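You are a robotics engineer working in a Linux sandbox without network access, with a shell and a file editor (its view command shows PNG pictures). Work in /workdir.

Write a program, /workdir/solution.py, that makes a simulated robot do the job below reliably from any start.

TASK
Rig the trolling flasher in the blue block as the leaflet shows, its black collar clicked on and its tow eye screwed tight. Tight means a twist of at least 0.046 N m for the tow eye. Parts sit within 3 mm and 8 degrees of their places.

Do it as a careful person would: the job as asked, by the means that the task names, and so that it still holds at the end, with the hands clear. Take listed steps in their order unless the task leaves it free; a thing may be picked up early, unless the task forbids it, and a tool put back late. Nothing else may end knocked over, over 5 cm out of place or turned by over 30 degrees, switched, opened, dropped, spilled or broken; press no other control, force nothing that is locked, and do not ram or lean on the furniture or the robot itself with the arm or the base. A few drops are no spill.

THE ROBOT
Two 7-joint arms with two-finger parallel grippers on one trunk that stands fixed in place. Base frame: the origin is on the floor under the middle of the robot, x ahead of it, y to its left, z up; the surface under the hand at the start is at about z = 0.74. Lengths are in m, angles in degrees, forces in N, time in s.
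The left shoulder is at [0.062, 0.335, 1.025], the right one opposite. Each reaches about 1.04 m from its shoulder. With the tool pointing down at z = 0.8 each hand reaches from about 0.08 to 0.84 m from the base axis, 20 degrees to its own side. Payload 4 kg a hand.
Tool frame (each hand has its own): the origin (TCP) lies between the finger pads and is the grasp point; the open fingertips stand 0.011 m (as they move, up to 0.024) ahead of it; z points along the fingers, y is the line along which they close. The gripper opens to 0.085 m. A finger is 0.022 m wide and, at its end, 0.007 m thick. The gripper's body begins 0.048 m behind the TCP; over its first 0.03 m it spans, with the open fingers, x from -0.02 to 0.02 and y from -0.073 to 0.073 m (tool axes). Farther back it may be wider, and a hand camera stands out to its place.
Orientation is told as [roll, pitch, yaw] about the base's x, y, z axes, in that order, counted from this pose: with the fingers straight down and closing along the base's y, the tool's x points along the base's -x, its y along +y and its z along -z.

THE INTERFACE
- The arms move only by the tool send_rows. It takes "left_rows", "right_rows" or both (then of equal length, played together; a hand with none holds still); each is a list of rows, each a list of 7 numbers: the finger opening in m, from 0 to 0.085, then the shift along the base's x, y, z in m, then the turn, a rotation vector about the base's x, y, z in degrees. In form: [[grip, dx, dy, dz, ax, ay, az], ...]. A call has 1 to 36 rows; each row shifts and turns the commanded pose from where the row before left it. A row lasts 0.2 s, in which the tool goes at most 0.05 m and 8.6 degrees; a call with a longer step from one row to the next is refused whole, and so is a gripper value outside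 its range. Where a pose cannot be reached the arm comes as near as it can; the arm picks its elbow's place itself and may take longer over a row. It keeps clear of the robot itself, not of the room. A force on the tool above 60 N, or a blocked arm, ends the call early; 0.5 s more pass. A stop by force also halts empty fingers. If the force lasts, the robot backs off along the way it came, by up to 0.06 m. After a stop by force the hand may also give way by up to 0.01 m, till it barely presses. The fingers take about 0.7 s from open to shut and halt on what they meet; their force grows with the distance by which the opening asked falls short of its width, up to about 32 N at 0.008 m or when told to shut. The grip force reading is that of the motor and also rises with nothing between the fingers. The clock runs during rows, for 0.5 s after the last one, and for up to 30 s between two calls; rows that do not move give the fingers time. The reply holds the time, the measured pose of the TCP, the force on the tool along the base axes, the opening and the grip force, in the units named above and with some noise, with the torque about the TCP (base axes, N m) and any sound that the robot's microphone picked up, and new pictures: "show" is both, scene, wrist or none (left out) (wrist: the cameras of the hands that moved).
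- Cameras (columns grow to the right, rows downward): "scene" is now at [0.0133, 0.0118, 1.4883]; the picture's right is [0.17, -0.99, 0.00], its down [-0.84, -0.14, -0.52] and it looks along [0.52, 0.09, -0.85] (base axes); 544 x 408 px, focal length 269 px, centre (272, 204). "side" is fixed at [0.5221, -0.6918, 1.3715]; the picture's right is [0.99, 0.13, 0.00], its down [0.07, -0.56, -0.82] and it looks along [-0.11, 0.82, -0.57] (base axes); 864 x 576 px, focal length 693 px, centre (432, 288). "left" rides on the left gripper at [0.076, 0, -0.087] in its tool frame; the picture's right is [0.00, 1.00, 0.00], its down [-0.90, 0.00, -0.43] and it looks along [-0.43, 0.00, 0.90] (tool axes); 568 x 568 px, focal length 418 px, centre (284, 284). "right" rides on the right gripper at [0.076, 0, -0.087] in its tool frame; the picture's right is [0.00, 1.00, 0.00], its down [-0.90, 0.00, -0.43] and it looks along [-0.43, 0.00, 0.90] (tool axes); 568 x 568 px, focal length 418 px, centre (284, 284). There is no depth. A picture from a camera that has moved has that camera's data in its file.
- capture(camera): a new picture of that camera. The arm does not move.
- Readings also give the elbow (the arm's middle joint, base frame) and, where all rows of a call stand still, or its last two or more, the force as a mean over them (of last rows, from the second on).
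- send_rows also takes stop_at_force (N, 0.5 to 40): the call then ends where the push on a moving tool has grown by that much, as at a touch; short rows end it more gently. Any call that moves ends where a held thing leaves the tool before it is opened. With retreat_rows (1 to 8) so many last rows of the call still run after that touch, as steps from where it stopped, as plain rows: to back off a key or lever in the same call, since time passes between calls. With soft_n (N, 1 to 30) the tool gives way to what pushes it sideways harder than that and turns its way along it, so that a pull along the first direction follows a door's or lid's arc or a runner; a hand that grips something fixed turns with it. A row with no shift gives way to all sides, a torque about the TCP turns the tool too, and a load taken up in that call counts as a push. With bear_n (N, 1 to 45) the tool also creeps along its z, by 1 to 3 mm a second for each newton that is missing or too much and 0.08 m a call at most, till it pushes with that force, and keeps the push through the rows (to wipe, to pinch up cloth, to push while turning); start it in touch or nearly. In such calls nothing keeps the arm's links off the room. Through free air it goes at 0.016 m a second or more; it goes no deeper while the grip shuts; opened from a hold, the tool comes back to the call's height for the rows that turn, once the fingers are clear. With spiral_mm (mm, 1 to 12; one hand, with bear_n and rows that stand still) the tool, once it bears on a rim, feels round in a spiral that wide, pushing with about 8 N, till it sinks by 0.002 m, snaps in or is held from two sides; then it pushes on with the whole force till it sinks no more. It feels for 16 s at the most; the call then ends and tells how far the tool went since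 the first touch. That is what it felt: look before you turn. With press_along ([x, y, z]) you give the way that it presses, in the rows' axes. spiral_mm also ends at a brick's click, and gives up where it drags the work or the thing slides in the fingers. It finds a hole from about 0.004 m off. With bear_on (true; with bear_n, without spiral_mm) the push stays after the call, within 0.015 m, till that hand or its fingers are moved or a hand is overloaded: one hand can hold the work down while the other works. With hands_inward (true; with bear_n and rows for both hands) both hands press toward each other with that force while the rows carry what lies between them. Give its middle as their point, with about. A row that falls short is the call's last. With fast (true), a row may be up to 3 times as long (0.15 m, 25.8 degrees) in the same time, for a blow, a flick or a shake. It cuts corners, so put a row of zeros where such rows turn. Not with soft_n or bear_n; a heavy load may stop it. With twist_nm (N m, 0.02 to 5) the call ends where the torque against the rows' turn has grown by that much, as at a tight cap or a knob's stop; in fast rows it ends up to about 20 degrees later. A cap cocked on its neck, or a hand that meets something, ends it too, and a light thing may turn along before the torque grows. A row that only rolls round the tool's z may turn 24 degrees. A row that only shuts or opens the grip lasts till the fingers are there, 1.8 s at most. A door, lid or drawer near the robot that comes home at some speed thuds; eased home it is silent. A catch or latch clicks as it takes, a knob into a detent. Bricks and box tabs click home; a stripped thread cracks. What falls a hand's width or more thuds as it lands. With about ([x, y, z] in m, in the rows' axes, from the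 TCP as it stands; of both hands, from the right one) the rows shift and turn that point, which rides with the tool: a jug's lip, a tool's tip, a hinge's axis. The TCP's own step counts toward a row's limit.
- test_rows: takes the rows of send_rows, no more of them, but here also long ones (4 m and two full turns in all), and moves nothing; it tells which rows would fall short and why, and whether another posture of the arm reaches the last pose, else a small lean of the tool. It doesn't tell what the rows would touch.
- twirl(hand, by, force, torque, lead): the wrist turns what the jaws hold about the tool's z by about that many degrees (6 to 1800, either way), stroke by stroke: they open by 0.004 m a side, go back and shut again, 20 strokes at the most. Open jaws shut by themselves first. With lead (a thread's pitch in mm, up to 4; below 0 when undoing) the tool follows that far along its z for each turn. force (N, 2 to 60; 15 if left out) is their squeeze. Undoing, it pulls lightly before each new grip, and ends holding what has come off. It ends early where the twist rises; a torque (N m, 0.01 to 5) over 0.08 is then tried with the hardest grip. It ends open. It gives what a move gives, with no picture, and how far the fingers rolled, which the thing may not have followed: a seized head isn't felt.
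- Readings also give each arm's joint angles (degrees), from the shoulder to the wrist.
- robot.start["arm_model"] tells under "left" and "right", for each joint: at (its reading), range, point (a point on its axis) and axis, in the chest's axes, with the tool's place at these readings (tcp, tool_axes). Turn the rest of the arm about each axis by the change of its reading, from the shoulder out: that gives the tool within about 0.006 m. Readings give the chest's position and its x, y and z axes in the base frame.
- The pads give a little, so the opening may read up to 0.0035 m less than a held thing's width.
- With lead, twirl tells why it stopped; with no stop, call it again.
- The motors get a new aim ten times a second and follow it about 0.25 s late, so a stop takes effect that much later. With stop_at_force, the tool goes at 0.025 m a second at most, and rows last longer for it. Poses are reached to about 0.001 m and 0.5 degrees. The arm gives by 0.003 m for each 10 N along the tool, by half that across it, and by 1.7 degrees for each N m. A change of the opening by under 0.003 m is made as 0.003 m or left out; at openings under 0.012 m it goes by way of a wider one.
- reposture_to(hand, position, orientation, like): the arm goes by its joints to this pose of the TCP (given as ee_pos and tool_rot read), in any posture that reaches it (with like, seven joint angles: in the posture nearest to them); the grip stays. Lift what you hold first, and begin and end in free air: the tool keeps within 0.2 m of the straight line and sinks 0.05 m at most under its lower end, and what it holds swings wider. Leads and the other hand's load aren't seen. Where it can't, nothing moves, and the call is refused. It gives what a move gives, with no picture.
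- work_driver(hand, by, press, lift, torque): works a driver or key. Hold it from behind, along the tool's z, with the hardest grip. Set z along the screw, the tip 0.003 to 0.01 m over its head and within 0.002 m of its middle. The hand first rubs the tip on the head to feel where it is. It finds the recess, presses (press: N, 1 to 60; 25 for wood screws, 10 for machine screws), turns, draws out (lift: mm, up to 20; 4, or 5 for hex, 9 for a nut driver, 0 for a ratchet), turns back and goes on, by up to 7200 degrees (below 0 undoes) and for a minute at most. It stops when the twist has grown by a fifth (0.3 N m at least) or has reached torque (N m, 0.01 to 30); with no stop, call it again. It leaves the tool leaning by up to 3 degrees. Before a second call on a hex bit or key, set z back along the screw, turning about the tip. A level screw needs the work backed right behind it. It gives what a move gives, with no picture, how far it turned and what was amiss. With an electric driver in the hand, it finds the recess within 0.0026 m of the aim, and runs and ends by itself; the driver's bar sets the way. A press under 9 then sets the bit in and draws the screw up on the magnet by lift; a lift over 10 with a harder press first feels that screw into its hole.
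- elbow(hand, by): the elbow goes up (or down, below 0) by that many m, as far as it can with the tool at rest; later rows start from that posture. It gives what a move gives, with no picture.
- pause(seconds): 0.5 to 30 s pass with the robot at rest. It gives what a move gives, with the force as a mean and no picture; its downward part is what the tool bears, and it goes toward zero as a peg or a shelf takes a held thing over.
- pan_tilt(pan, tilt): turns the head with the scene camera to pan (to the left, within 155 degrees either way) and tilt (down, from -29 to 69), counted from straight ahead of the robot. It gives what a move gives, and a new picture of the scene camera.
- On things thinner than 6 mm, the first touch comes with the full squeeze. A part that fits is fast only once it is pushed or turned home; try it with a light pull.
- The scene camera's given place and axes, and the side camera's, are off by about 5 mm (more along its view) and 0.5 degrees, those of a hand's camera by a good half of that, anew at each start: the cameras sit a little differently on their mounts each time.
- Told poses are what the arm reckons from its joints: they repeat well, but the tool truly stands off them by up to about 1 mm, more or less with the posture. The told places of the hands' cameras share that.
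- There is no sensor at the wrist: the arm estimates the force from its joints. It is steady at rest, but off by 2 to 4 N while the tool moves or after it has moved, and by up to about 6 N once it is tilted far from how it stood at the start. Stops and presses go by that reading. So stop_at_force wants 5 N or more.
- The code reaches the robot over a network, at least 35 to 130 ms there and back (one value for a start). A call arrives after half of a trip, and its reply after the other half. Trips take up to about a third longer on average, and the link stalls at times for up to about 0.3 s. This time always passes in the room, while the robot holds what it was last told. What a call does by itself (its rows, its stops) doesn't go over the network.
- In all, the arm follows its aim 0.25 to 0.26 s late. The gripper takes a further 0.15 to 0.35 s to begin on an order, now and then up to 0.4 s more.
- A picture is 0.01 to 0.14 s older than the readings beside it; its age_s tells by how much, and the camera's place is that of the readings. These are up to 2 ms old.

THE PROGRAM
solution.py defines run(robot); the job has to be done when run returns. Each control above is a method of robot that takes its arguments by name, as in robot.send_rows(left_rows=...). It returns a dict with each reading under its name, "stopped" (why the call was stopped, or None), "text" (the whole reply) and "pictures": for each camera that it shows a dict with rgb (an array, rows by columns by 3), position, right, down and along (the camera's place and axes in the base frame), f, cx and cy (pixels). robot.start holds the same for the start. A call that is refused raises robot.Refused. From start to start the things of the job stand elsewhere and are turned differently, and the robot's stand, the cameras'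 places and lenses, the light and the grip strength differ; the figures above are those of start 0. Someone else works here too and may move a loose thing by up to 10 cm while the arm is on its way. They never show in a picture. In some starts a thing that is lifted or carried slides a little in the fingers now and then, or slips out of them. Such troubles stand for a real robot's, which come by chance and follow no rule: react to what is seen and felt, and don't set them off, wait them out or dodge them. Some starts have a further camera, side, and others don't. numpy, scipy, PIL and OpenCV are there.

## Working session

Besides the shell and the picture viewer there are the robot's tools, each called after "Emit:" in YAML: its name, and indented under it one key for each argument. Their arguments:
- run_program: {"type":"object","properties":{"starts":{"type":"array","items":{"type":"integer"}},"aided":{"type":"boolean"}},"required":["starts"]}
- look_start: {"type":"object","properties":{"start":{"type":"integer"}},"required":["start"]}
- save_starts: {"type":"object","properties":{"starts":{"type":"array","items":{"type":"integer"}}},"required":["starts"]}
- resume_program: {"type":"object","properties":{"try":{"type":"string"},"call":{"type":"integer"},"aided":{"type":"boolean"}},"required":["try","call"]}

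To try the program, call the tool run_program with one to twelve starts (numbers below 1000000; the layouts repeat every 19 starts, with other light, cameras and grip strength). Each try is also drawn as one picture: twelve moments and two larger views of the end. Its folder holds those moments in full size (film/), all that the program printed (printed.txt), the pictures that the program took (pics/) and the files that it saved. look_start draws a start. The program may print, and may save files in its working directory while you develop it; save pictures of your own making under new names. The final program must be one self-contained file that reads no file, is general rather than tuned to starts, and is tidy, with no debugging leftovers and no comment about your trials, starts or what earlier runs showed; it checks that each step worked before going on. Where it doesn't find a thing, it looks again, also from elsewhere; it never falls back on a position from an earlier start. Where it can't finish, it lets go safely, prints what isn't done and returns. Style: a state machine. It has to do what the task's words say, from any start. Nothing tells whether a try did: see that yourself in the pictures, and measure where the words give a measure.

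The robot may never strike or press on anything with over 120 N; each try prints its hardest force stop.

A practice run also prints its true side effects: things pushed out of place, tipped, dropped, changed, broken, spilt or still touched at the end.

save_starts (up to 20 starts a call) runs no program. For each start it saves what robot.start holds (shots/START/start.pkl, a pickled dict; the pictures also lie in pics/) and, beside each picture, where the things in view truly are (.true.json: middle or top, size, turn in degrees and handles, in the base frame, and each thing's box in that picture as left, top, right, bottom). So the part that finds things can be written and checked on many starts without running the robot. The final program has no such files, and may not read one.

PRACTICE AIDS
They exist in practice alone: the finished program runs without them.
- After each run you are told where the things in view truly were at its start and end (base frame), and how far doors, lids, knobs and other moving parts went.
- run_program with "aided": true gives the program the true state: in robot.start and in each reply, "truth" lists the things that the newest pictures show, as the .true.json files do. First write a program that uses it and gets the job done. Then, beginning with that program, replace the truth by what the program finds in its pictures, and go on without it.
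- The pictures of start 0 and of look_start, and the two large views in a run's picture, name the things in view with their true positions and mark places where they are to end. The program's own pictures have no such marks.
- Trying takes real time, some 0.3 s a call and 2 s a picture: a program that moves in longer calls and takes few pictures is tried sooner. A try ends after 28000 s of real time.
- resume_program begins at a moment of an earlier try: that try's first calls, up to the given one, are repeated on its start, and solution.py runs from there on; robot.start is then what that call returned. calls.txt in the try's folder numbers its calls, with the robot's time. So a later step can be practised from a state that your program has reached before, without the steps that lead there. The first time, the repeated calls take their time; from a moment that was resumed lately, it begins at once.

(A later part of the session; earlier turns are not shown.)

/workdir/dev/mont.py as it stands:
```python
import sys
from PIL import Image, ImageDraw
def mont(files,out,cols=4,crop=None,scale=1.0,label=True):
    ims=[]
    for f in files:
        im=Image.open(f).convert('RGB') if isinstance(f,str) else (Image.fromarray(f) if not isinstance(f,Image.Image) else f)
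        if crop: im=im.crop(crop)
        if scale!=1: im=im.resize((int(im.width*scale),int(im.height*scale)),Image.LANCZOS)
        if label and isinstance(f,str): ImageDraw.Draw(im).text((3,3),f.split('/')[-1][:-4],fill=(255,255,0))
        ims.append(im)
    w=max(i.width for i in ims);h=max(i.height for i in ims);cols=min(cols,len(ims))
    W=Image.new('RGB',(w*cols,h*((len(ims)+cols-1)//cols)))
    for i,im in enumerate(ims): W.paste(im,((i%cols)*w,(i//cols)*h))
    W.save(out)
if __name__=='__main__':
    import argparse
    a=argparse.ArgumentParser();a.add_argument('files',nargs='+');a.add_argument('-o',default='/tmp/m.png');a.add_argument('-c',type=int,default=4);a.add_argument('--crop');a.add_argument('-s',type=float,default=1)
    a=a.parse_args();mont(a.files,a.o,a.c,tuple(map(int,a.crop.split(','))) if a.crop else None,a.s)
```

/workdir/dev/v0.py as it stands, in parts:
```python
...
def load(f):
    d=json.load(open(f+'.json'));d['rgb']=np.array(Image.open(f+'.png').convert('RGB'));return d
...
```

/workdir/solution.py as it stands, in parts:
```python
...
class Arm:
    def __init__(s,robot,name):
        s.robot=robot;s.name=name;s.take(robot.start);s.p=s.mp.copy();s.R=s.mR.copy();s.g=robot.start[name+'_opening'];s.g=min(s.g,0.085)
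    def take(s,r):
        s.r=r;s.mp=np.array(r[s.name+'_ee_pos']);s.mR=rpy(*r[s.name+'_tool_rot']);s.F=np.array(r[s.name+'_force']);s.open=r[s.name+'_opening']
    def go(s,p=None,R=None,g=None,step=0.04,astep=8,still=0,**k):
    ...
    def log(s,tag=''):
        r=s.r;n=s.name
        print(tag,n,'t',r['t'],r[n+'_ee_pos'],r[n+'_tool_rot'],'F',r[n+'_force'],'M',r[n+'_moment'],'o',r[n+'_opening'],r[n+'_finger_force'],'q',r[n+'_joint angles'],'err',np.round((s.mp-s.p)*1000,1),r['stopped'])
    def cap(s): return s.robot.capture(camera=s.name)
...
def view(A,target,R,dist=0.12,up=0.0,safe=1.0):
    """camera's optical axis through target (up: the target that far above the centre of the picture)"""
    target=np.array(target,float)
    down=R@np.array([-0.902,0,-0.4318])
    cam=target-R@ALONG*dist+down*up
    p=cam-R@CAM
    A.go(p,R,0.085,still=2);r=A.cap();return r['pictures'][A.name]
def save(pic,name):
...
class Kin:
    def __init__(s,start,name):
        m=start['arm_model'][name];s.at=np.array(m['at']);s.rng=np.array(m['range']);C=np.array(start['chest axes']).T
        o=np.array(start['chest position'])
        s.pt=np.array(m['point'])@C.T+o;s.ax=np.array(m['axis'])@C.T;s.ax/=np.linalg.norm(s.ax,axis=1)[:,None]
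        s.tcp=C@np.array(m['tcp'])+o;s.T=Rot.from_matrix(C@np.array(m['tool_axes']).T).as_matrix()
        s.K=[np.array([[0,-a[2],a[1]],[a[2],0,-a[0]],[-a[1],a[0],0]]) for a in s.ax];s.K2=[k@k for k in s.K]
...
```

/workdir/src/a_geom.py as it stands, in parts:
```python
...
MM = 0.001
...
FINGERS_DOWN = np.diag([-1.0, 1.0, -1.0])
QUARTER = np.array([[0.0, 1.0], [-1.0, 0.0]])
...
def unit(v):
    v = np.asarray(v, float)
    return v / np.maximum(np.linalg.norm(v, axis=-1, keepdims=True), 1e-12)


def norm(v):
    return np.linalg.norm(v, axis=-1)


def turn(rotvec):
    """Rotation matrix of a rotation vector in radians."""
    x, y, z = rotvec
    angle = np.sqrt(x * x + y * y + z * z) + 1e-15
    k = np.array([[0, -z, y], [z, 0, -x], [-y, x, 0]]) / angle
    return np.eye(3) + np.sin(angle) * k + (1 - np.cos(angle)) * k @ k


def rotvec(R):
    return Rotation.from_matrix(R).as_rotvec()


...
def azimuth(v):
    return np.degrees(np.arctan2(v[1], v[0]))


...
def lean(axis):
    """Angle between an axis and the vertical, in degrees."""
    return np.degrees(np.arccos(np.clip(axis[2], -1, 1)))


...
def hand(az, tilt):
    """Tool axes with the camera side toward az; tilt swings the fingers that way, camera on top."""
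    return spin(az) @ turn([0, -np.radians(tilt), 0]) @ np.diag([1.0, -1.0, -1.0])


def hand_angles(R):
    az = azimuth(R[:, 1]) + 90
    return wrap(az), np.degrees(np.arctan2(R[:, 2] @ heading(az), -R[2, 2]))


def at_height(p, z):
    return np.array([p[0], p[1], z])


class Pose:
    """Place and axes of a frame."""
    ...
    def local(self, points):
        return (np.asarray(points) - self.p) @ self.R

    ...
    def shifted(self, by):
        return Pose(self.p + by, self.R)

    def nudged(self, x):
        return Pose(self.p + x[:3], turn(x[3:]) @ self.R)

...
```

```bash
cd /workdir; cat > src/b_arm.py <<'E'


# ---------------------------------------------------------------- pictures

def sample(img, uv):
    shape = uv.shape[:-1]
    flat = uv.reshape(shape[0], -1, 2).astype(np.float32)
    got = cv2.remap(img, flat[..., 0], flat[..., 1], cv2.INTER_LINEAR, borderMode=cv2.BORDER_REPLICATE)
    return got.reshape(*shape, -1)


def segment(a, b, count):
    """Points along a straight edge, and its direction at each."""
    a, b = np.array(a, float), np.array(b, float)
    return a + (np.arange(count)[:, None] + 0.5) / count * (b - a), np.tile(unit(b - a), (count, 1))


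def stack(pieces):
    return tuple(np.concatenate(column) for column in zip(*pieces))


def refine(residuals, x, sigma, rounds=2, prior=None):
    """Gauss-Newton steps on residuals(x), with a prior of spread sigma."""
    x, sigma = np.array(x, float), np.asarray(sigma, float)
    prior = np.zeros(len(x)) if prior is None else prior
    for _ in range(rounds):
        r = residuals(x)
        J = np.array([(residuals(x + step) - r) * 100 for step in np.diag(sigma) / 100]).T
        x -= sigma * np.linalg.solve(J.T @ J + np.eye(len(x)), J.T @ r + (x - prior) / sigma)
    return x


class View:
    """A picture with the pose of its camera (axes: right, down, along)."""

    def __init__(self, picture, camera, tool=None, opening=0.085):
        self.rgb = np.asarray(picture["rgb"])[..., :3]
        self.camera, self.tool, self.opening = camera, tool, opening
        self.f = picture["f"]
        self.centre = np.array([picture["cx"], picture["cy"]]) - 0.5
        self.size = np.array(self.rgb.shape[1::-1])
        self.img = cv2.GaussianBlur((self.rgb.astype(np.float32) / 255) ** 0.6, (0, 0), 0.7)

    def project(self, points):
        q = self.camera.local(points)
        return q[..., :2] / np.maximum(q[..., 2:], 1e-3) * self.f + self.centre

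    def contains(self, uv, margin=3):
        return np.all((uv >= margin) & (uv < self.size - margin), axis=-1)

    def rays(self, uv):
        xy = (np.asarray(uv, float) - self.centre) / self.f
        return np.concatenate([xy, np.ones_like(xy[..., :1])], -1) @ self.camera.R.T

    def hit(self, uv, z):
        """Where pixels lie in the level plane at height z."""
        d = self.rays(uv)
        return self.camera.p + d * (z - self.camera.p[2]) / d[..., 2:]

    def outline(self, points, tangents):
        """Pixels of edge points, and the edges' normals there."""
        uv = self.project(points)
        return uv, unit(self.project(points + 1e-4 * tangents) - uv) @ QUARTER

    def contrast(self, uv, normals, reach, sign=None):
        """Edge strength along the normals, in steps of half a pixel."""
        steps = np.arange(-reach - 1, reach + 1.01, 0.5)
        line = uv[:, None] + steps[None, :, None] * normals[:, None]
        side = 1.5 * (normals @ QUARTER)[:, None]
        profile = (sample(self.img, line - side) + sample(self.img, line) + sample(self.img, line + side)) / 3
        slope = profile[:, 2:] - profile[:, :-2]
        strength = norm(slope)
        if sign is not None:
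            signed = np.maximum(0, slope.sum(2) * sign[:, None] / np.sqrt(3))
            strength = np.where(sign[:, None] == 0, strength, signed)
        return steps[1:-1], strength

    def nearest_edges(self, uv, normals, reach, sign=None):
        """Offset and strength of the best edge near each pixel."""
        steps, g = self.contrast(uv, normals, reach, sign)
        peak = (g[:, 1:-1] >= g[:, :-2]) & (g[:, 1:-1] > g[:, 2:])
        merit = peak * np.sqrt(g[:, 1:-1]) * np.exp(-0.5 * (steps[1:-1] / reach) ** 2)
        k, i = merit.argmax(1) + 1, np.arange(len(uv))
        a, b, c = g[i, k - 1], g[i, k], g[i, k + 1]
        offset = steps[k] + 0.5 * np.clip(0.5 * (a - c) / np.minimum(a - 2 * b + c, -1e-6), -0.5, 0.5)
        return offset, b * (merit.max(1) > 0)


# ---------------------------------------------------------------- the hand

CAMERA_MOUNT = Pose([0.0762, 0, -0.0867], np.array([[0, 1, 0], [-0.9023, 0, -0.4311], [-0.4311, 0, 0.9023]]).T)
PAD_HALF, PAD_LENGTH, OPEN = 11 * MM, 37.5 * MM, 0.085


def fingertip(opening):
    """How far the fingertips stand ahead of the TCP."""
    return np.sqrt(57.15 ** 2 - (opening / MM / 2 - 5.3) ** 2) * MM - 32.9 * MM


def pad_edges():
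    """Edges of the open pads in the tool frame, with the way to their brighter side."""
    face, tip = 42.6, 10.4
    lines = [((11, face + 1.35, -25), (11, face + 1.35, 5), 14, (0, 1, 0)),
             ((11, face + 6.45, -25), (11, face + 6.45, -8), 8, (0, -1, 0)),
             ((11, face + 2, -27.1), (11, face + 5.5, -27.1), 6, (0, 0, 1)),
             ((-11, face, -25), (-11, face, 5), 14, (0, -1, 0)),
             ((-6, face, tip), (5, face, tip), 8, (0, -1, 0)),
             ((10, face + 1.5, 8.1), (10, face + 5, 8.1), 5, (0, 0, 0))]
    pieces = []
    for mirror in ([1, 1, 1], [1, -1, 1]):
        for a, b, count, bright in lines:
            points, tangents = segment(a, b, count)
            pieces.append((points * mirror * MM, tangents * mirror, np.tile(bright, (count, 1)) * mirror))
    return stack(pieces)


def find_mount(picture):
    """The camera's pose on the hand, from where it sees the open pads; and the share of edges that fit."""
    points, tangents, bright = pad_edges()
    sigma = np.repeat([2.5 * MM, 0.004], 3)
    view = View(picture, CAMERA_MOUNT)

    def pixels(x):
        view.camera = CAMERA_MOUNT.nudged(x)
        return view.project(points)

    target, normals = view.outline(points, tangents)
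    sign = np.sign(np.round(((view.project(points + 1e-4 * bright) - target) * normals).sum(1), 6))
    gray = cv2.GaussianBlur(view.img.mean(2), (0, 0), 1.5)
    slope = np.dstack([cv2.Sobel(gray, -1, 1, 0), cv2.Sobel(gray, -1, 0, 1)]) / 8
    shifts = np.mgrid[-42:43:1.5, -42:43:1.5].reshape(2, -1).T
    for side in np.split(np.arange(len(points)), 2):
        g = (sample(slope, target[side, None] + shifts) * normals[side, None]).sum(2) * sign[side, None]
        target[side] += shifts[np.clip(g, -0.02, 0.02).mean(0).argmax()]
    x = refine(lambda x: (pixels(x) - target).ravel() / 10, np.zeros(6), sigma)
    for reach in (6, 4, 3, 2, 2):
        uv = pixels(x)
        offset, strength = view.nearest_edges(uv, normals, reach, sign)
        target = uv + normals * offset[:, None]
        for _ in range(3):
            miss = ((pixels(x) - target) * normals).sum(1)
            weight = np.clip(strength / 0.02, 0, 1) / np.sqrt(1 + (4 * miss / reach) ** 2) / 0.4
            x = refine(lambda x: ((pixels(x) - target) * normals).sum(1) * weight, x, sigma, 1)
    return CAMERA_MOUNT.nudged(x), np.mean((abs(miss) < 0.7) & (strength > 0.01))


class Chain:
    """Kinematics of one arm, to tell in advance what it can reach."""

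    REST = np.array([0.0, 35, 0, 100, 0, 30, 0])

    def __init__(self, start, name):
        model = start["arm_model"][name]
        chest = Pose(start["chest position"], np.array(start["chest axes"]).T)
        self.zero, self.limits = np.array(model["at"]), np.array(model["range"])
        self.points, self.axes = chest(model["point"]), unit(np.array(model["axis"]) @ chest.R.T)
        self.tool = chest @ Pose(model["tcp"], Rotation.from_matrix(np.array(model["tool_axes"]).T).as_matrix())
        self.shoulder = self.points[1]

    def forward(self, q):
        R, t = np.eye(3), np.zeros(3)
        points, axes = np.zeros((7, 3)), np.zeros((7, 3))
        for i, angle in enumerate(np.radians(q - self.zero)):
            points[i], axes[i] = R @ self.points[i] + t, R @ self.axes[i]
            R = R @ turn(self.axes[i] * angle)
            t = points[i] - R @ self.points[i]
        return Pose(t, R) @ self.tool, points, axes

    def solve(self, pose):
        """Joint angles with the elbow up for a tool pose, or None."""
        wrist = pose.p - 0.31 * pose.axis - self.shoulder
        if not 0.275 < norm(wrist) < 0.722:
            return None
        q = self.REST.copy()
        q[0] = azimuth(wrist) * self.axes[0, 2]
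        for step in range(50):
            tool, points, axes = self.forward(q)
            error = np.r_[pose.p - tool.p, 0.3 * rotvec(pose.R @ tool.R.T)]
            if step > 20 and norm(error) < 5e-4:
                return q
            J = np.vstack([np.cross(axes, tool.p - points).T, 0.3 * axes.T])
            inverse = J.T @ np.linalg.inv(J @ J.T + 1e-4 * np.eye(6))
            dq = np.degrees(inverse @ error)
            if step < 20:
                dq -= (np.eye(7) - inverse @ J) @ (q * [0, 0, 0.4, 0, 0.08, 0, 0.05])
            q = np.clip(q + dq * min(1, 25 / (abs(dq).max() + 1e-9)), self.limits[:, 0] + 4, self.limits[:, 1] - 4)
        return None


class Arm:
    """One arm with its gripper and camera."""

    def __init__(self, robot, name):
        self.robot, self.name = robot, name
        self.chain = Chain(robot.start, name)
        self.mount = CAMERA_MOUNT
        self.read(robot.start)
        self.grip = min(OPEN, self.opening)

    def read(self, reply):
        self.reply = reply
        angles = Rotation.from_euler("xyz", reply[self.name + "_tool_rot"], degrees=True)
        self.pose = Pose(reply[self.name + "_ee_pos"], angles.as_matrix() @ FINGERS_DOWN)
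        self.opening = reply[self.name + "_opening"]
        self.force = np.array(reply[self.name + "_force"])
        self.joints = np.array(reply[self.name + "_joint angles"])
        return reply

    def rows(self, poses, step, turn_step):
        rows, last = [], self.pose
        for pose in poses:
            change = np.r_[pose.p - last.p, np.degrees(rotvec(pose.R @ last.R.T))]
            count = int(np.ceil(max(norm(change[:3]) / step, norm(change[3:]) / turn_step, 1e-9)))
            rows += [[self.grip, *map(float, change / count)]] * count
            last = pose
        return rows

    def send(self, rows, **options):
        while rows:
            batch, rows = rows[:36], rows[36:]
            extra = {k: v for k, v in options.items() if k != "show" or not rows}
            if self.read(self.robot.send_rows(**{self.name + "_rows": batch}, **extra))["stopped"]:
                break
        return self.reply

    def still(self, count):
        return [[self.grip, 0, 0, 0, 0, 0, 0]] * count

    def move(self, *poses, step=0.04, turn_step=8.0, rest=0, **options):
        return self.send(self.rows(poses, step, turn_step) + self.still(rest), **options)

    def settle(self, pose, within=0.2 * MM):
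        """Goes to a pose and takes out what is left over."""
        for _ in range(4):
            if norm(pose.p - self.pose.p) < within and norm(rotvec(pose.R @ self.pose.R.T)) < 0.004:
                break
            self.move(pose, step=0.02, rest=2)

    def set_grip(self, opening, rest=1):
        self.grip = float(np.clip(opening, 0, OPEN))
        return self.send(self.still(1 + rest))

    def reposture(self, pose, joints):
        angles = Rotation.from_matrix(pose.R @ FINGERS_DOWN).as_euler("xyz", degrees=True)
        self.read(self.robot.reposture_to(hand=self.name, position=pose.p.tolist(), orientation=angles.tolist(),
                                          like=joints.tolist()))

    def view(self, reply):
        return View(reply["pictures"][self.name], self.pose @ self.mount, self.pose, self.opening)

    def look(self, *poses):
        """A picture of the hand's camera, taken at rest after the given move."""
        reply = self.move(*poses, rest=3 if poses else 1, show="wrist")
        if self.name not in reply["pictures"]:
            reply = self.robot.capture(camera=self.name)
        return self.view(reply)
E
cat > dev/dbg.py <<'E'


# ---- development helpers
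import pickle, os
def keep(view,name):
    cv2.imwrite(name+'.png',view.rgb[...,::-1])
    pickle.dump(dict(f=view.f,cx=view.centre[0]+.5,cy=view.centre[1]+.5,cam=(view.camera.p,view.camera.R),tool=None if view.tool is None else (view.tool.p,view.tool.R),opening=view.opening),open(name+'.pkl','wb'))
def loadv(name):
    name=name[:-4] if name[-4:] in('.png','.pkl') else name
    d=pickle.load(open(name+'.pkl','rb'));d['rgb']=cv2.imread(name+'.png')[...,::-1].copy()
    return View(d,Pose(*d['cam']),d['tool'] and Pose(*d['tool']),d['opening'])
def log(a,tag='',tgt=None):
    r=a.reply;n=a.name
    print(tag,n[0],'t',r['t'],r[n+'_ee_pos'],np.round(hand_angles(a.pose.R),1),'F',r[n+'_force'],'o',r[n+'_opening'],r[n+'_finger_force'],'q',np.round(a.joints).astype(int).tolist(),'' if tgt is None else np.round((a.pose.p-tgt.p)*1000,2),r['stopped'] or '',extra(r))
def extra(r):
    return ' | '.join(l for l in r['text'].splitlines() if not l.startswith(('t:','left_','right_','chest','head pan')))
def truth(robot,cams=('side','scene')):
    T={}
    for c in cams[:1]:
        for t in robot.capture(camera=c).get('truth',[]): T.setdefault(t['name'],[]).append((t['centre'],t['yaw'],t['tilt']))
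    return T
np.set_printoptions(precision=4,suppress=True,linewidth=160)
E
cat > dev/e4.py <<'E'
def aim(arm,target,az,tilt,local):
    R=hand(az,tilt);return Pose(np.array(target)-R@np.array(local),R)
def run(robot):
    L=Arm(robot,'left');R=Arm(robot,'right')
    for a in (L,R):
        a.mount,q=find_mount(robot.start['pictures'][a.name]);print(a.mount.p,q)
    def hop(a,pose):
        hi=Pose(at_height(pose.p,0.95),pose.R)
        a.move(Pose(at_height(a.pose.p,max(0.95,a.pose.p[2])),a.pose.R))
        q=a.chain.solve(hi);print(q)
        a.reposture(hi,q);log(a,'repo',hi)
        a.move(pose);log(a,'mv',pose)
    R.move(Pose([0.4,-0.3,1.08],R.pose.R))
    for a,n,t,az in [(L,'collar',[0.361,0.366,0.762],-40),(L,'bush',[0.433,0.359,0.767],-30),(L,'keel',[0.462,0.298,0.766],-50),(L,'star',[0.54,0.35,0.779],-30),(L,'carrier',[0.536,0.213,0.775],26),(L,'eye',[0.45,0.165,0.772],0),(L,'block',[0.53,0.074,0.785],0),
                   (R,'hood',[0.34,0.059,0.767],-90),(R,'bead',[0.416,-0.028,0.763],-90),(R,'tip',[0.45,-0.035,0.772],-150),(R,'cone',[0.39,-0.16,0.766],-90),(R,'leaf',[0.561,-0.26,0.80],-90),(R,'toweye',[0.603,-0.163,0.764],-25),(R,'tube',[0.575,-0.065,0.783],-45)]:
        if n=='hood': L.move(Pose([0.45,0.35,1.05],L.pose.R))
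        t=np.array(t)
        if n=='star': t=t+[0,0,0.0]
        p=aim(a,t+[0,0,0.012 if n in('star','carrier','leaf','block','toweye','tube') else 0.0],az,-35,[0.0,0,0.035 if n not in('star','leaf','block','toweye','tube') else 0.06])
        if a.chain.solve(p) is None or a.chain.solve(Pose(at_height(p.p,0.95),p.R)) is None: print('unreach',n);continue
        hop(a,p);keep(a.look(),'s_'+n);log(a,n,p)
        if n=='collar':
            for i in range(3): a.move(p,rest=2);log(a,'corr',p)
            for d in ([.0005,0,0],[0,.0005,0],[0,0,.0005],[-.0002,-.0002,0]):
                p=p.shifted(d);a.move(p,rest=2);log(a,'small',p)
        c=Pose(t+[0,0,0.13],hand(az,25.5));c=Pose(c.p-c.R@a.mount.p,c.R)
        if n=='leaf' or n=='toweye' or n=='tube': c=c.shifted([0,0,0.05])
        if a.chain.solve(c) is not None:
            a.move(a.pose.shifted([0,0,0.04]),c.shifted([0,0,0.04]));keep(a.look(c),'t_'+n);log(a,n,c)
E
cat src/a_geom.py src/b_arm.py dev/dbg.py dev/e4.py > solution.py
```

```text
(no output)
```

Emit:
run_program:
  starts: [0]
  aided: true

```text
start 0: the program ran to its end; ended at 170 s after 71 calls; force stops 0; side effects: none; picture: runs/006_start0/film.png
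truly, at the start (base frame, m): keel weight middle [0.462, 0.298, 0.766], turned -41.0 degrees; green rig bead middle [0.575, 0.446, 0.746], turned -15.0 degrees; star bush middle [0.433, 0.359, 0.767], turned -77.0 degrees; disc star middle [0.54, 0.35, 0.779], turned -90.0 degrees; red rig bead middle [0.397, 0.446, 0.746], turned -178.0 degrees; leaf carrier middle [0.536, 0.213, 0.775], turned -64.0 degrees; core tube middle [0.575, -0.065, 0.783], turned -90.0 degrees; rotor leaf middle [0.561, -0.125, 0.804], turned 0.0 degrees; rotor leaf middle [0.561, -0.17, 0.804], turned 0.0 degrees; rotor leaf middle [0.561, -0.215, 0.804], turned 0.0 degrees; rotor leaf middle [0.561, -0.26, 0.804], turned 0.0 degrees; leaf hood middle [0.34, 0.059, 0.767], turned -125.0 degrees; red rig bead middle [0.416, -0.028, 0.763], turned 78.0 degrees; nose cone middle [0.39, -0.16, 0.766], turned -90.0 degrees; green rig bead middle [0.619, -0.07, 0.763], turned 88.0 degrees; flasher shaft middle [0.45, 0.074, 0.772], turned 0.0 degrees
truly, at the end (base frame, m): keel weight middle [0.462, 0.298, 0.766], turned -41.0 degrees; star bush middle [0.433, 0.359, 0.767], turned -77.0 degrees; disc star middle [0.54, 0.35, 0.779], turned -89.0 degrees; leaf carrier middle [0.536, 0.213, 0.775], turned -64.0 degrees; core tube middle [0.575, -0.065, 0.783], turned -90.0 degrees; rotor leaf middle [0.561, -0.126, 0.804], turned 0.0 degrees; rotor leaf middle [0.561, -0.17, 0.804], turned 0.0 degrees; rotor leaf middle [0.561, -0.215, 0.804], turned 0.0 degrees; rotor leaf middle [0.561, -0.26, 0.804], turned 0.0 degrees; leaf hood middle [0.34, 0.059, 0.767], turned -125.0 degrees; red rig bead middle [0.416, -0.028, 0.763], turned 78.0 degrees; nose cone middle [0.39, -0.16, 0.766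], turned -90.0 degrees; green rig bead middle [0.619, -0.07, 0.763], turned 88.0 degrees; flasher shaft middle [0.45, 0.074, 0.772], turned 0.0 degrees; star collar middle [0.361, 0.366, 0.762], turned -118.0 degrees; tow eye middle [0.603, -0.163, 0.764], turned -116.0 degrees
's z of: [200.0, -170.0]
[ -5.0651  15.592   -0.0858 120.5313 -43.4065  56.2103 -56.1805]
repo r t 139.2 [0.3901, -0.179, 0.9496] [-90.2 -35. ] F [3.5, -1.0, 2.6] o 0.0852 0.1 q [-5, 16, 0, 121, -44, 56, -56] [ 0.1   1.08 -0.4 ]  
mv r t 140.7 [0.389, -0.1807, 0.7947] [-90.1 -35. ] F [2.6, 1.1, 2.5] o 0.0852 0.1 q [-10, 39, -7, 129, -65, 34, -24] [-1.   -0.62  0.03]  right joints allow a turn about the tool's z of: [160.0, -330.0]
cone r t 142.2 [0.3909, -0.1814, 0.795] [-89.6 -35.1] F [2.5, 0.7, 3.9] o 0.0852 0.1 q [-10, 39, -7, 128, -64, 34, -24] [ 0.9  -1.32  0.33]  right joints allow a turn about the tool's z of: [160.0, -330.0]
cone r t 146.6 [0.3894, -0.1291, 0.7844] [-89.6  25.3] F [-2.7, 1.3, 0.6] o 0.0852 0.0 q [73, 51, 44, 103, -16, 53, -114] [ 0.11  0.25 -0.69]  right joints allow a turn about the tool's z of: [100.0, -360.0]
[-16.272   36.4524  -0.5252  84.1072 -34.7979  73.5517 -59.8216]
repo r t 153.2 [0.5611, -0.2944, 0.9501] [-89.7 -35.1] F [3.0, -0.1, 2.8] o 0.0852 0.0 q [-16, 37, 0, 84, -35, 74, -59] [0.1  0.01 0.1 ]  
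mv r t 154.4 [0.5611, -0.2941, 0.8609] [-90.2 -35.1] F [3.4, -0.8, 1.6] o 0.0852 0.1 q [-16, 44, -1, 90, -38, 63, -52] [ 0.1   0.31 -0.25]  right joints allow a turn about the tool's z of: [140.0, -310.0]
leaf r t 155.2 [0.5608, -0.2943, 0.8612] [-90.3 -35. ] F [3.2, -0.8, 2.2] o 0.0852 0.0 q [-16, 44, -1, 90, -38, 63, -52] [-0.2   0.11  0.05]  right joints allow a turn about the tool's z of: [140.0, -310.0]
leaf r t 159.4 [0.5602, -0.2294, 0.8686] [-89.7  25.9] F [-0.8, 1.0, 0.8] o 0.0852 0.1 q [39, 46, 25, 81, 7, 65, -113] [-0.09 -0.05 -0.49]  right joints allow a turn about the tool's z of: [110.0, -330.0]
unreach toweye
[  9.1518  59.5144  -2.0177  36.9246 -27.2802 103.4277 -57.2102]
repo r t 164.1 [0.6, -0.0891, 0.9498] [-44.9 -35.1] F [0.3, -0.7, 1.3] o 0.0852 0.1 q [9, 60, -3, 36, -26, 104, -58] [ 0.67  0.23 -0.2 ]  
mv r t 165.3 [0.599, -0.0901, 0.8453] [-44.9 -35.2] F [1.3, -1.0, 3.3] o 0.0852 0.2 q [9, 65, -3, 45, -26, 92, -51] [-0.33 -0.77  1.15]  right joints allow a turn about the tool's z of: [130.0, -250.0]
tube r t 166.1 [0.5985, -0.0898, 0.8452] [-44.9 -35.1] F [1.2, -0.8, 2.6] o 0.0852 0.3 q [9, 65, -3, 45, -26, 92, -51] [-0.83 -0.47  1.05]  right joints allow a turn about the tool's z of: [130.0, -250.0]
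tube r t 170.2 [0.5521, -0.0436, 0.8514] [-44.8  25.4] F [0.9, 0.3, 2.7] o 0.0852 0.0 q [57, 47, 24, 82, 10, 52, -92] [-0.72  0.22 -0.69]  right joints allow a turn about the tool's z of: [130.0, -300.0]
```

```bash
cd /workdir; head -32 runs/006_start0/printed.txt | cut -c1-150; cat > dev/env.py <<'E'
import sys,glob
sys.path.insert(0,'/workdir/dev')
for _f in sorted(glob.glob('/workdir/src/*.py')): exec(compile(open(_f).read(),_f,'exec'))
exec(open('/workdir/dev/dbg.py').read())
from mont import mont
def section(v,c,half=22,z0=-3,z1=25,s=14,normal=None):
    """picture on the upright plane through c that faces the camera; c=(x,y,zbase)"""
    c=np.array(c,float);d=unit((c-v.camera.p)*[1,1,0]) if normal is None else normal;e=np.cross(d,UP)
    X,Z=np.meshgrid(np.arange(-half*s,half*s+1)/s,np.arange(z1*s,z0*s-1,-1)/s)
    im=cv2.remap(v.rgb,*v.project(c+X[...,None]*MM*e+Z[...,None]*MM*UP).astype(np.float32).transpose(2,0,1),cv2.INTER_CUBIC)
    im=(255*(im/255.)**0.75).astype(np.uint8).copy()
    for x in range(-half//5*5+5,half+1,5):
        for z in range(0,z1+1,5): cv2.circle(im,(int((x+half)*s),int((z1-z)*s)),1,(0,255,255) if x and z else (255,0,255),-1)
    return im
def plan_view(v,c,half=22,s=10):
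    c=np.array(c,float);X,Y=np.meshgrid(np.arange(-half*s,half*s+1)/s,np.arange(half*s,-half*s-1,-1)/s)
    im=cv2.remap(v.rgb,*v.project(c+np.dstack([X,Y,0*X])*MM).astype(np.float32).transpose(2,0,1),cv2.INTER_CUBIC)
    im=(255*(im/255.)**0.75).astype(np.uint8).copy()
    for x in range(-half//5*5+5,half+1,5):
        for z in range(-half//5*5+5,half+1,5): cv2.circle(im,(int((x+half)*s),int((half-z)*s)),1,(0,255,255) if x and z else (255,0,255),-1)
    return im
E
cat > /tmp/a.py <<'E'
exec(open('/workdir/dev/env.py').read())
D='/workdir/runs/006_start0/'
ims=[]
for n,c in [('collar',[0.361,0.366]),('bush',[0.433,0.359]),('keel',[0.462,0.298]),('bead',[0.416,-0.028]),('cone',[0.39,-0.16]),('hood',[0.34,0.059])]:
    try: v=loadv(D+'s_'+n)
    except Exception as e: print(n,'none');continue
    print(n,lean(unit(v.camera.p-np.r_[c,.765])))
    ims.append(section(v,c+[.758],half=18 if n!='hood' else 35,z0=-8,z1=24,s=14 if n!='hood' else 7))
mont(ims,'/tmp/m.png',3)
E
python3 /tmp/a.py
```

```text
[ 0.0745  0.0005 -0.0809] 0.990909090909091
[ 0.0754 -0.0007 -0.0869] 0.9636363636363636
[11.0585 29.7068 -0.2135 96.6845 16.1648 85.3511 22.7899]
repo l t 12.7 [0.3764, 0.3531, 0.9501] [-40.  -34.9] F [-0.4, -0.1, 0.4] o 0.0852 0.0 q [12, 30, 1, 97, 16, 85, 24] [0.02 0.   0.1 ]  
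mv l t 14.2 [0.3764, 0.353, 0.7906] [-39.9 -35.2] F [-0.7, 0.7, -0.3] o 0.0852 0.1 q [12, 46, 2, 104, 17, 63, 16] [ 0.02 -0.1  -0.07]  left joints all
collar l t 15.0 [0.3762, 0.353, 0.7904] [-39.9 -35.1] F [-0.7, 0.7, -0.5] o 0.0852 0.0 q [12, 46, 2, 104, 17, 63, 16] [-0.18 -0.1  -0.27]  left joints
corr l t 16.3 [0.3762, 0.353, 0.7905] [-39.9 -35.1] F [-0.8, 0.8, -0.4] o 0.0852 0.0 q [12, 46, 2, 104, 17, 63, 16] [-0.18 -0.1  -0.17]  left joints a
corr l t 17.4 [0.3762, 0.3531, 0.7906] [-39.9 -34.8] F [0.0, 0.0, -0.3] o 0.0852 0.1 q [12, 46, 1, 104, 17, 62, 17] [-0.18  0.   -0.07]  left joints a
corr l t 18.6 [0.3773, 0.3533, 0.7905] [-40.4 -34.8] F [-0.1, -0.1, 0.2] o 0.0852 0.1 q [12, 46, 1, 104, 17, 62, 17] [ 0.92  0.2  -0.17]  left joints 
small l t 19.8 [0.3761, 0.3529, 0.7917] [-39.9 -35.2] F [0.5, -0.6, 0.3] o 0.0852 0.1 q [12, 46, 2, 104, 17, 63, 17] [-0.78 -0.2   1.03]  left joints 
small l t 21.0 [0.3772, 0.3542, 0.7903] [-39.9 -35.2] F [0.0, -0.5, 0.2] o 0.0852 0.0 q [12, 46, 2, 104, 17, 63, 17] [ 0.32  0.6  -0.37]  left joints 
small l t 22.2 [0.3775, 0.3531, 0.7915] [-39.9 -34.8] F [0.1, -0.6, -0.6] o 0.0852 0.0 q [12, 46, 1, 104, 17, 63, 17] [ 0.62 -0.5   0.33]  left joints
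small l t 23.4 [0.3761, 0.3539, 0.7911] [-39.9 -34.8] F [0.3, -0.7, -0.5] o 0.0852 0.1 q [12, 46, 1, 104, 17, 62, 17] [-0.58  0.5  -0.07]  left joints
[ 7.1163 39.8068 -0.0817 77.5111 12.9587 95.3789 20.2124]
repo l t 26.5 [0.4502, 0.3488, 0.9498] [-29.9 -35.1] F [-1.3, -0.9, 0.5] o 0.0852 0.1 q [7, 40, 0, 77, 13, 96, 20] [-0.19 -0.16 -0.2 ]  
mv l t 27.9 [0.4499, 0.3489, 0.7961] [-30.  -35.3] F [-0.7, -0.2, 1.0] o 0.0852 0.0 q [7, 53, 0, 84, 13, 76, 16] [-0.49 -0.06  0.43]  left joints allo
bush l t 28.7 [0.4501, 0.3492, 0.7962] [-30. -35.] F [-0.7, -0.2, 1.6] o 0.0852 0.1 q [7, 53, 0, 84, 13, 76, 16] [-0.29  0.24  0.53]  left joints allo
[18.9729 41.223  -0.0025 74.7102 17.2625 94.7995 27.7044]
repo l t 31.5 [0.4752, 0.2823, 0.9502] [-50.1 -35. ] F [-0.8, 0.1, -0.1] o 0.0852 0.2 q [19, 41, 0, 75, 17, 95, 28] [ 0.3  -0.32  0.2 ]  
mv l t 33.1 [0.4746, 0.2834, 0.7943] [-49.8 -34.9] F [-1.1, -0.3, 0.1] o 0.0852 0.0 q [19, 54, 0, 82, 18, 76, 22] [-0.3   0.78 -0.37]  left joints all
keel l t 33.9 [0.4747, 0.2834, 0.7948] [-49.8 -34.8] F [-1.4, -0.6, 0.2] o 0.0852 0.0 q [19, 54, 0, 82, 18, 76, 22] [-0.2   0.78  0.13]  left joints a
keel l t 38.0 [0.4415, 0.3222, 0.7903] [-50.   25.7] F [-0.1, -1.4, 1.0] o 0.0852 0.0 q [-45, 41, -37, 131, -5, 4, 72] [-0.06 -0.94 -0.64]  left joint
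unreach star
[  2.318   55.3062  -0.6265  45.8453 -16.5089 109.5533 -30.0931]
repo l t 45.4 [0.5542, 0.2212, 0.9501] [ 25.8 -34.8] F [0.1, -0.2, 1.4] o 0.0852 0.0 q [2, 55, -1, 46, -16, 109, -30] [ 0.16 -0.6   0.1 ]  
mv l t 46.8 [0.5539, 0.223, 0.8152] [ 26.2 -35.2] F [0.9, -0.9, 1.5] o 0.0852 0.0 q [2, 63, -1, 54, -16, 94, -26] [-0.14  1.2  -0.47]  left joints all
carrier l t 47.6 [0.5536, 0.223, 0.8155] [ 26.2 -35.1] F [0.5, -1.3, 0.9] o 0.0852 0.1 q [2, 63, -1, 54, -16, 94, -26] [-0.44  1.2  -0.17]  left joint
carrier l t 52.1 [0.5068, 0.1997, 0.8005] [26.  25.5] F [-1.0, -1.4, 0.3] o 0.0852 0.1 q [52, 39, 31, 120, 12, 10, -67] [0.14 0.45 0.56]  left joints 
[ 15.5224  48.0783  -0.0572  60.9058  -9.1184 104.8221 -15.2396]
repo l t 57.8 [0.4704, 0.1659, 0.9498] [ -0.1 -35. ] F [1.8, 1.0, 0.9] o 0.0852 0.1 q [16, 48, 1, 61, -10, 105, -15] [ 0.32  0.9  -0.2 ]  
mv l t 59.1 [0.4695, 0.1642, 0.8013] [ -0.1 -35.2] F [0.1, 0.2, 2.7] o 0.0852 0.0 q [16, 59, 1, 68, -9, 87, -12] [-0.58 -0.8   0.63]  left joints allo
eye l t 59.9 [0.4693, 0.1643, 0.8011] [ -0.1 -35. ] F [0.5, 0.6, 2.8] o 0.0852 0.1 q [16, 59, 1, 68, -9, 87, -12] [-0.78 -0.7   0.43]  left joints all
collar 69.06610199419347
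bush 66.70012570905129
keel 67.019925171105
bead 67.40182969977363
cone 66.54668285981799
hood 66.1310413368473
```

View /tmp/m.png

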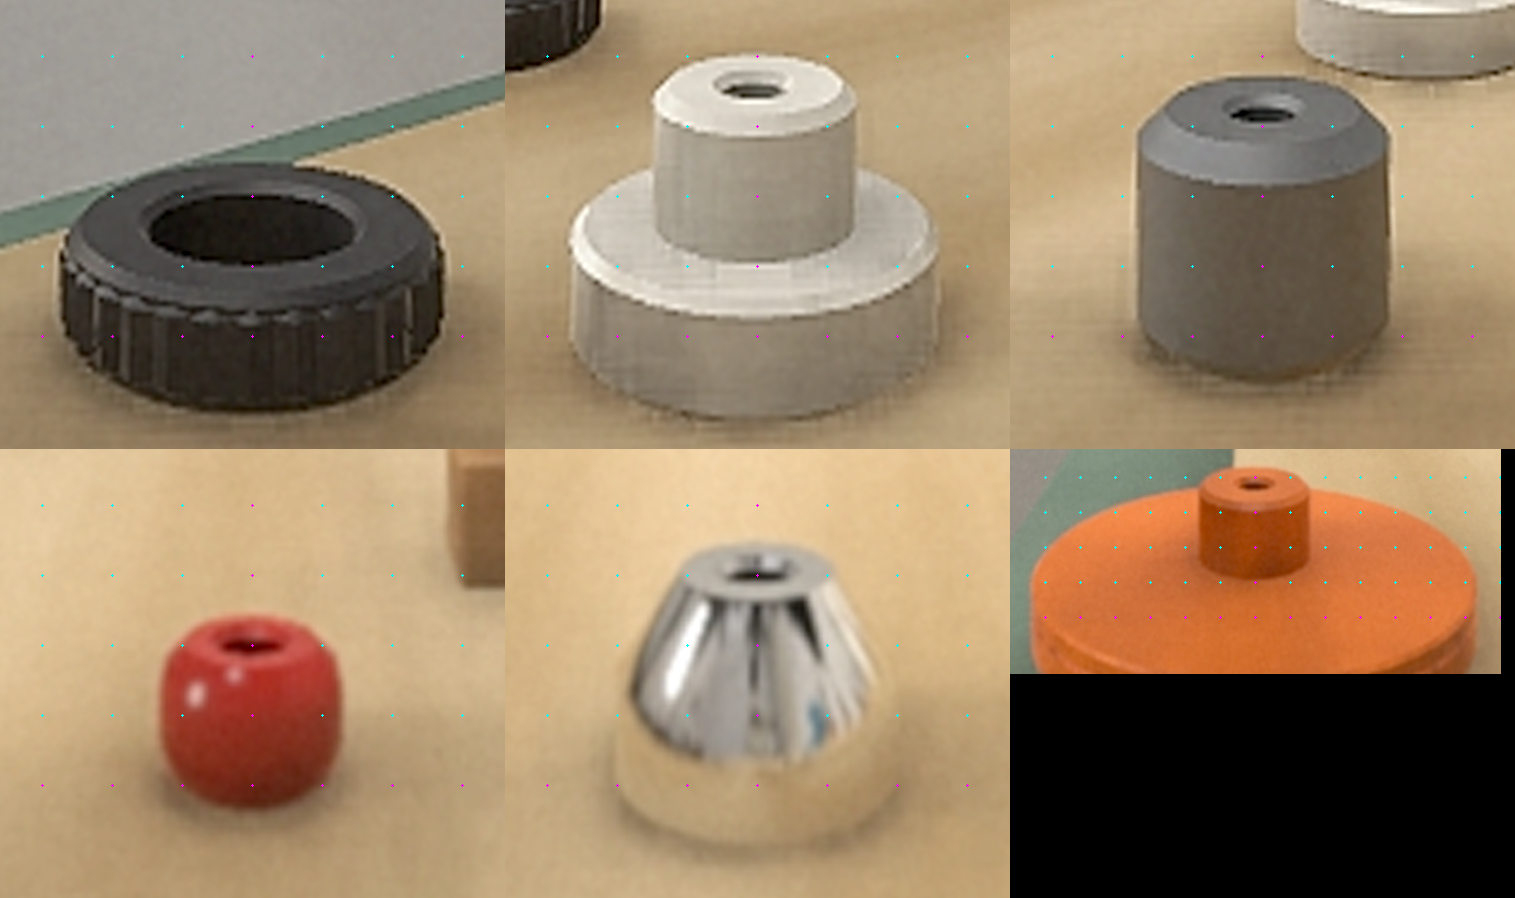

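```bash
cd /workdir; ls runs/006_start0/*.png | xargs -n1 basename | tr '\n' ' '; cat > /tmp/a.py <<'E'
exec(open('/workdir/dev/env.py').read())
D='/workdir/runs/006_start0/'
ims=[]
ims.append(section(loadv(D+'s_carrier'),[0.536,0.213,.758],half=40,z0=-15,z1=45,s=8))
ims.append(plan_view(loadv(D+'t_carrier'),[0.536,0.213,.782],half=40,s=8))
ims.append(section(loadv(D+'s_leaf'),[0.561,-0.26,.758],half=30,z0=-5,z1=90,s=7,normal=np.array([0,1.,0])))
ims.append(section(loadv(D+'s_eye'),[0.45,0.17,.758],half=22,z0=0,z1=28,s=14,normal=np.array([-1,0.,0])))
ims.append(plan_view(loadv(D+'t_eye'),[0.45,0.17,.772],half=22,s=14))
ims.append(plan_view(loadv(D+'t_tip'),[0.45,-0.03,.772],half=15,s=20))
mont(ims,'/tmp/m.png',3)
E
python3 /tmp/a.py
```

```text
film.png s_bead.png s_bush.png s_carrier.png s_collar.png s_cone.png s_eye.png s_hood.png s_keel.png s_leaf.png s_tip.png s_tube.png t_bead.png t_carrier.png t_cone.png t_eye.png t_hood.png t_keel.png t_leaf.png t_tip.png t_tube.png 
```

View /tmp/m.png

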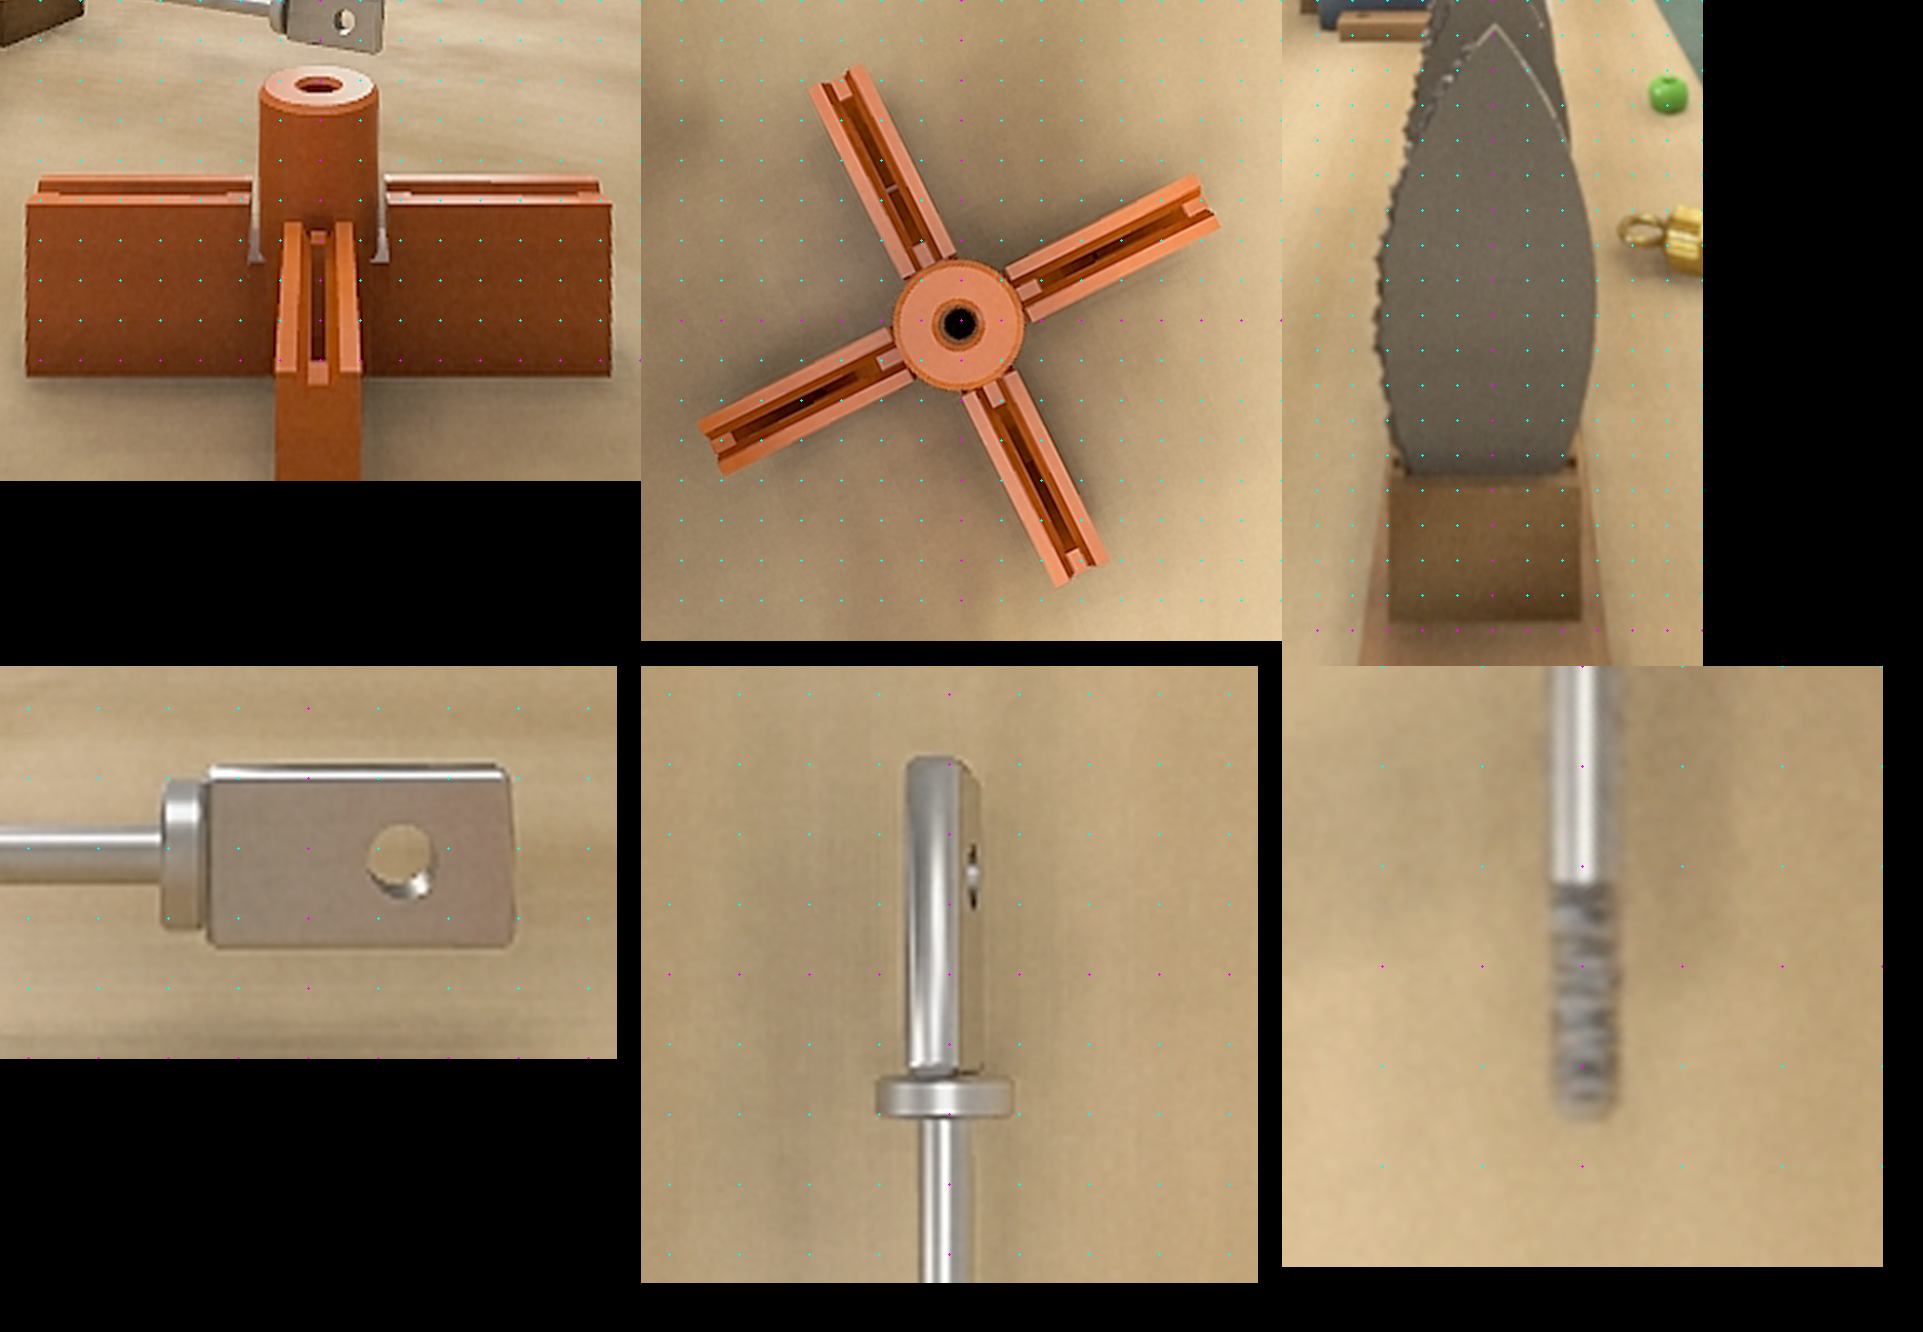

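```bash
cd /workdir
cat > dev/e5.py <<'E'
def run(robot):
    L=Arm(robot,'left');R=Arm(robot,'right')
    L.move(Pose([0.4,0.45,1.08],L.pose.R))
    a=R
    p=Pose([0.53,0.074,1.03],hand(40,50));q=a.chain.solve(p);a.reposture(p,q)
    cmd=[p]
    def lg(tag):
        print(tag,'t',a.reply['t'],np.round((a.pose.p-cmd[0].p)*1000,1),np.round(np.degrees(rotvec(a.pose.R@cmd[0].R.T)),2),a.force)
    def rel(d,n,rest=0,tag='',**k):
        d=np.array(d)*MM;a.send([[a.grip,*(d/n),0,0,0]]*n+a.still(rest),**k);cmd[0]=cmd[0].shifted(d);lg(tag)
    lg('repo')
    for i in range(4): rel([0,0,0],1,tag='hold')
    rel([0,0,-20],2,tag='fast down')
    for i in range(4): rel([0,0,0],1,tag='hold')
    for i in range(6): rel([0,0,-3],3,tag='slow down')
    for i in range(3): rel([0,0,0],1,tag='hold')
    for d in ([.5,0,0],[.5,0,0],[.5,0,0],[-.5,0,0],[-.5,0,0],[0,.5,0],[0,.5,0],[0,-.5,0],[0,-.5,0]): rel(d,1,tag=str(d))
    for i in range(4): rel([0,0,-3],3,tag='slow down')
    rel([0,0,20],2,tag='up')
    for i in range(4): rel([0,0,-5],1,tag='5 down')
    rel([0,0,20],2,tag='up')
    for i in range(3): rel([0,0,-6],6,tag='saf down',stop_at_force=6)
    rel([30,0,20],2,tag='up')
    for i in range(3): rel([0,0,-6],12,tag='v slow down')
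    rel([0,0,0],10,tag='hold');rel([0,0,0],10,tag='hold')
E
cat src/a_geom.py src/b_arm.py dev/dbg.py dev/e5.py > solution.py
```

```text
(no output)
```

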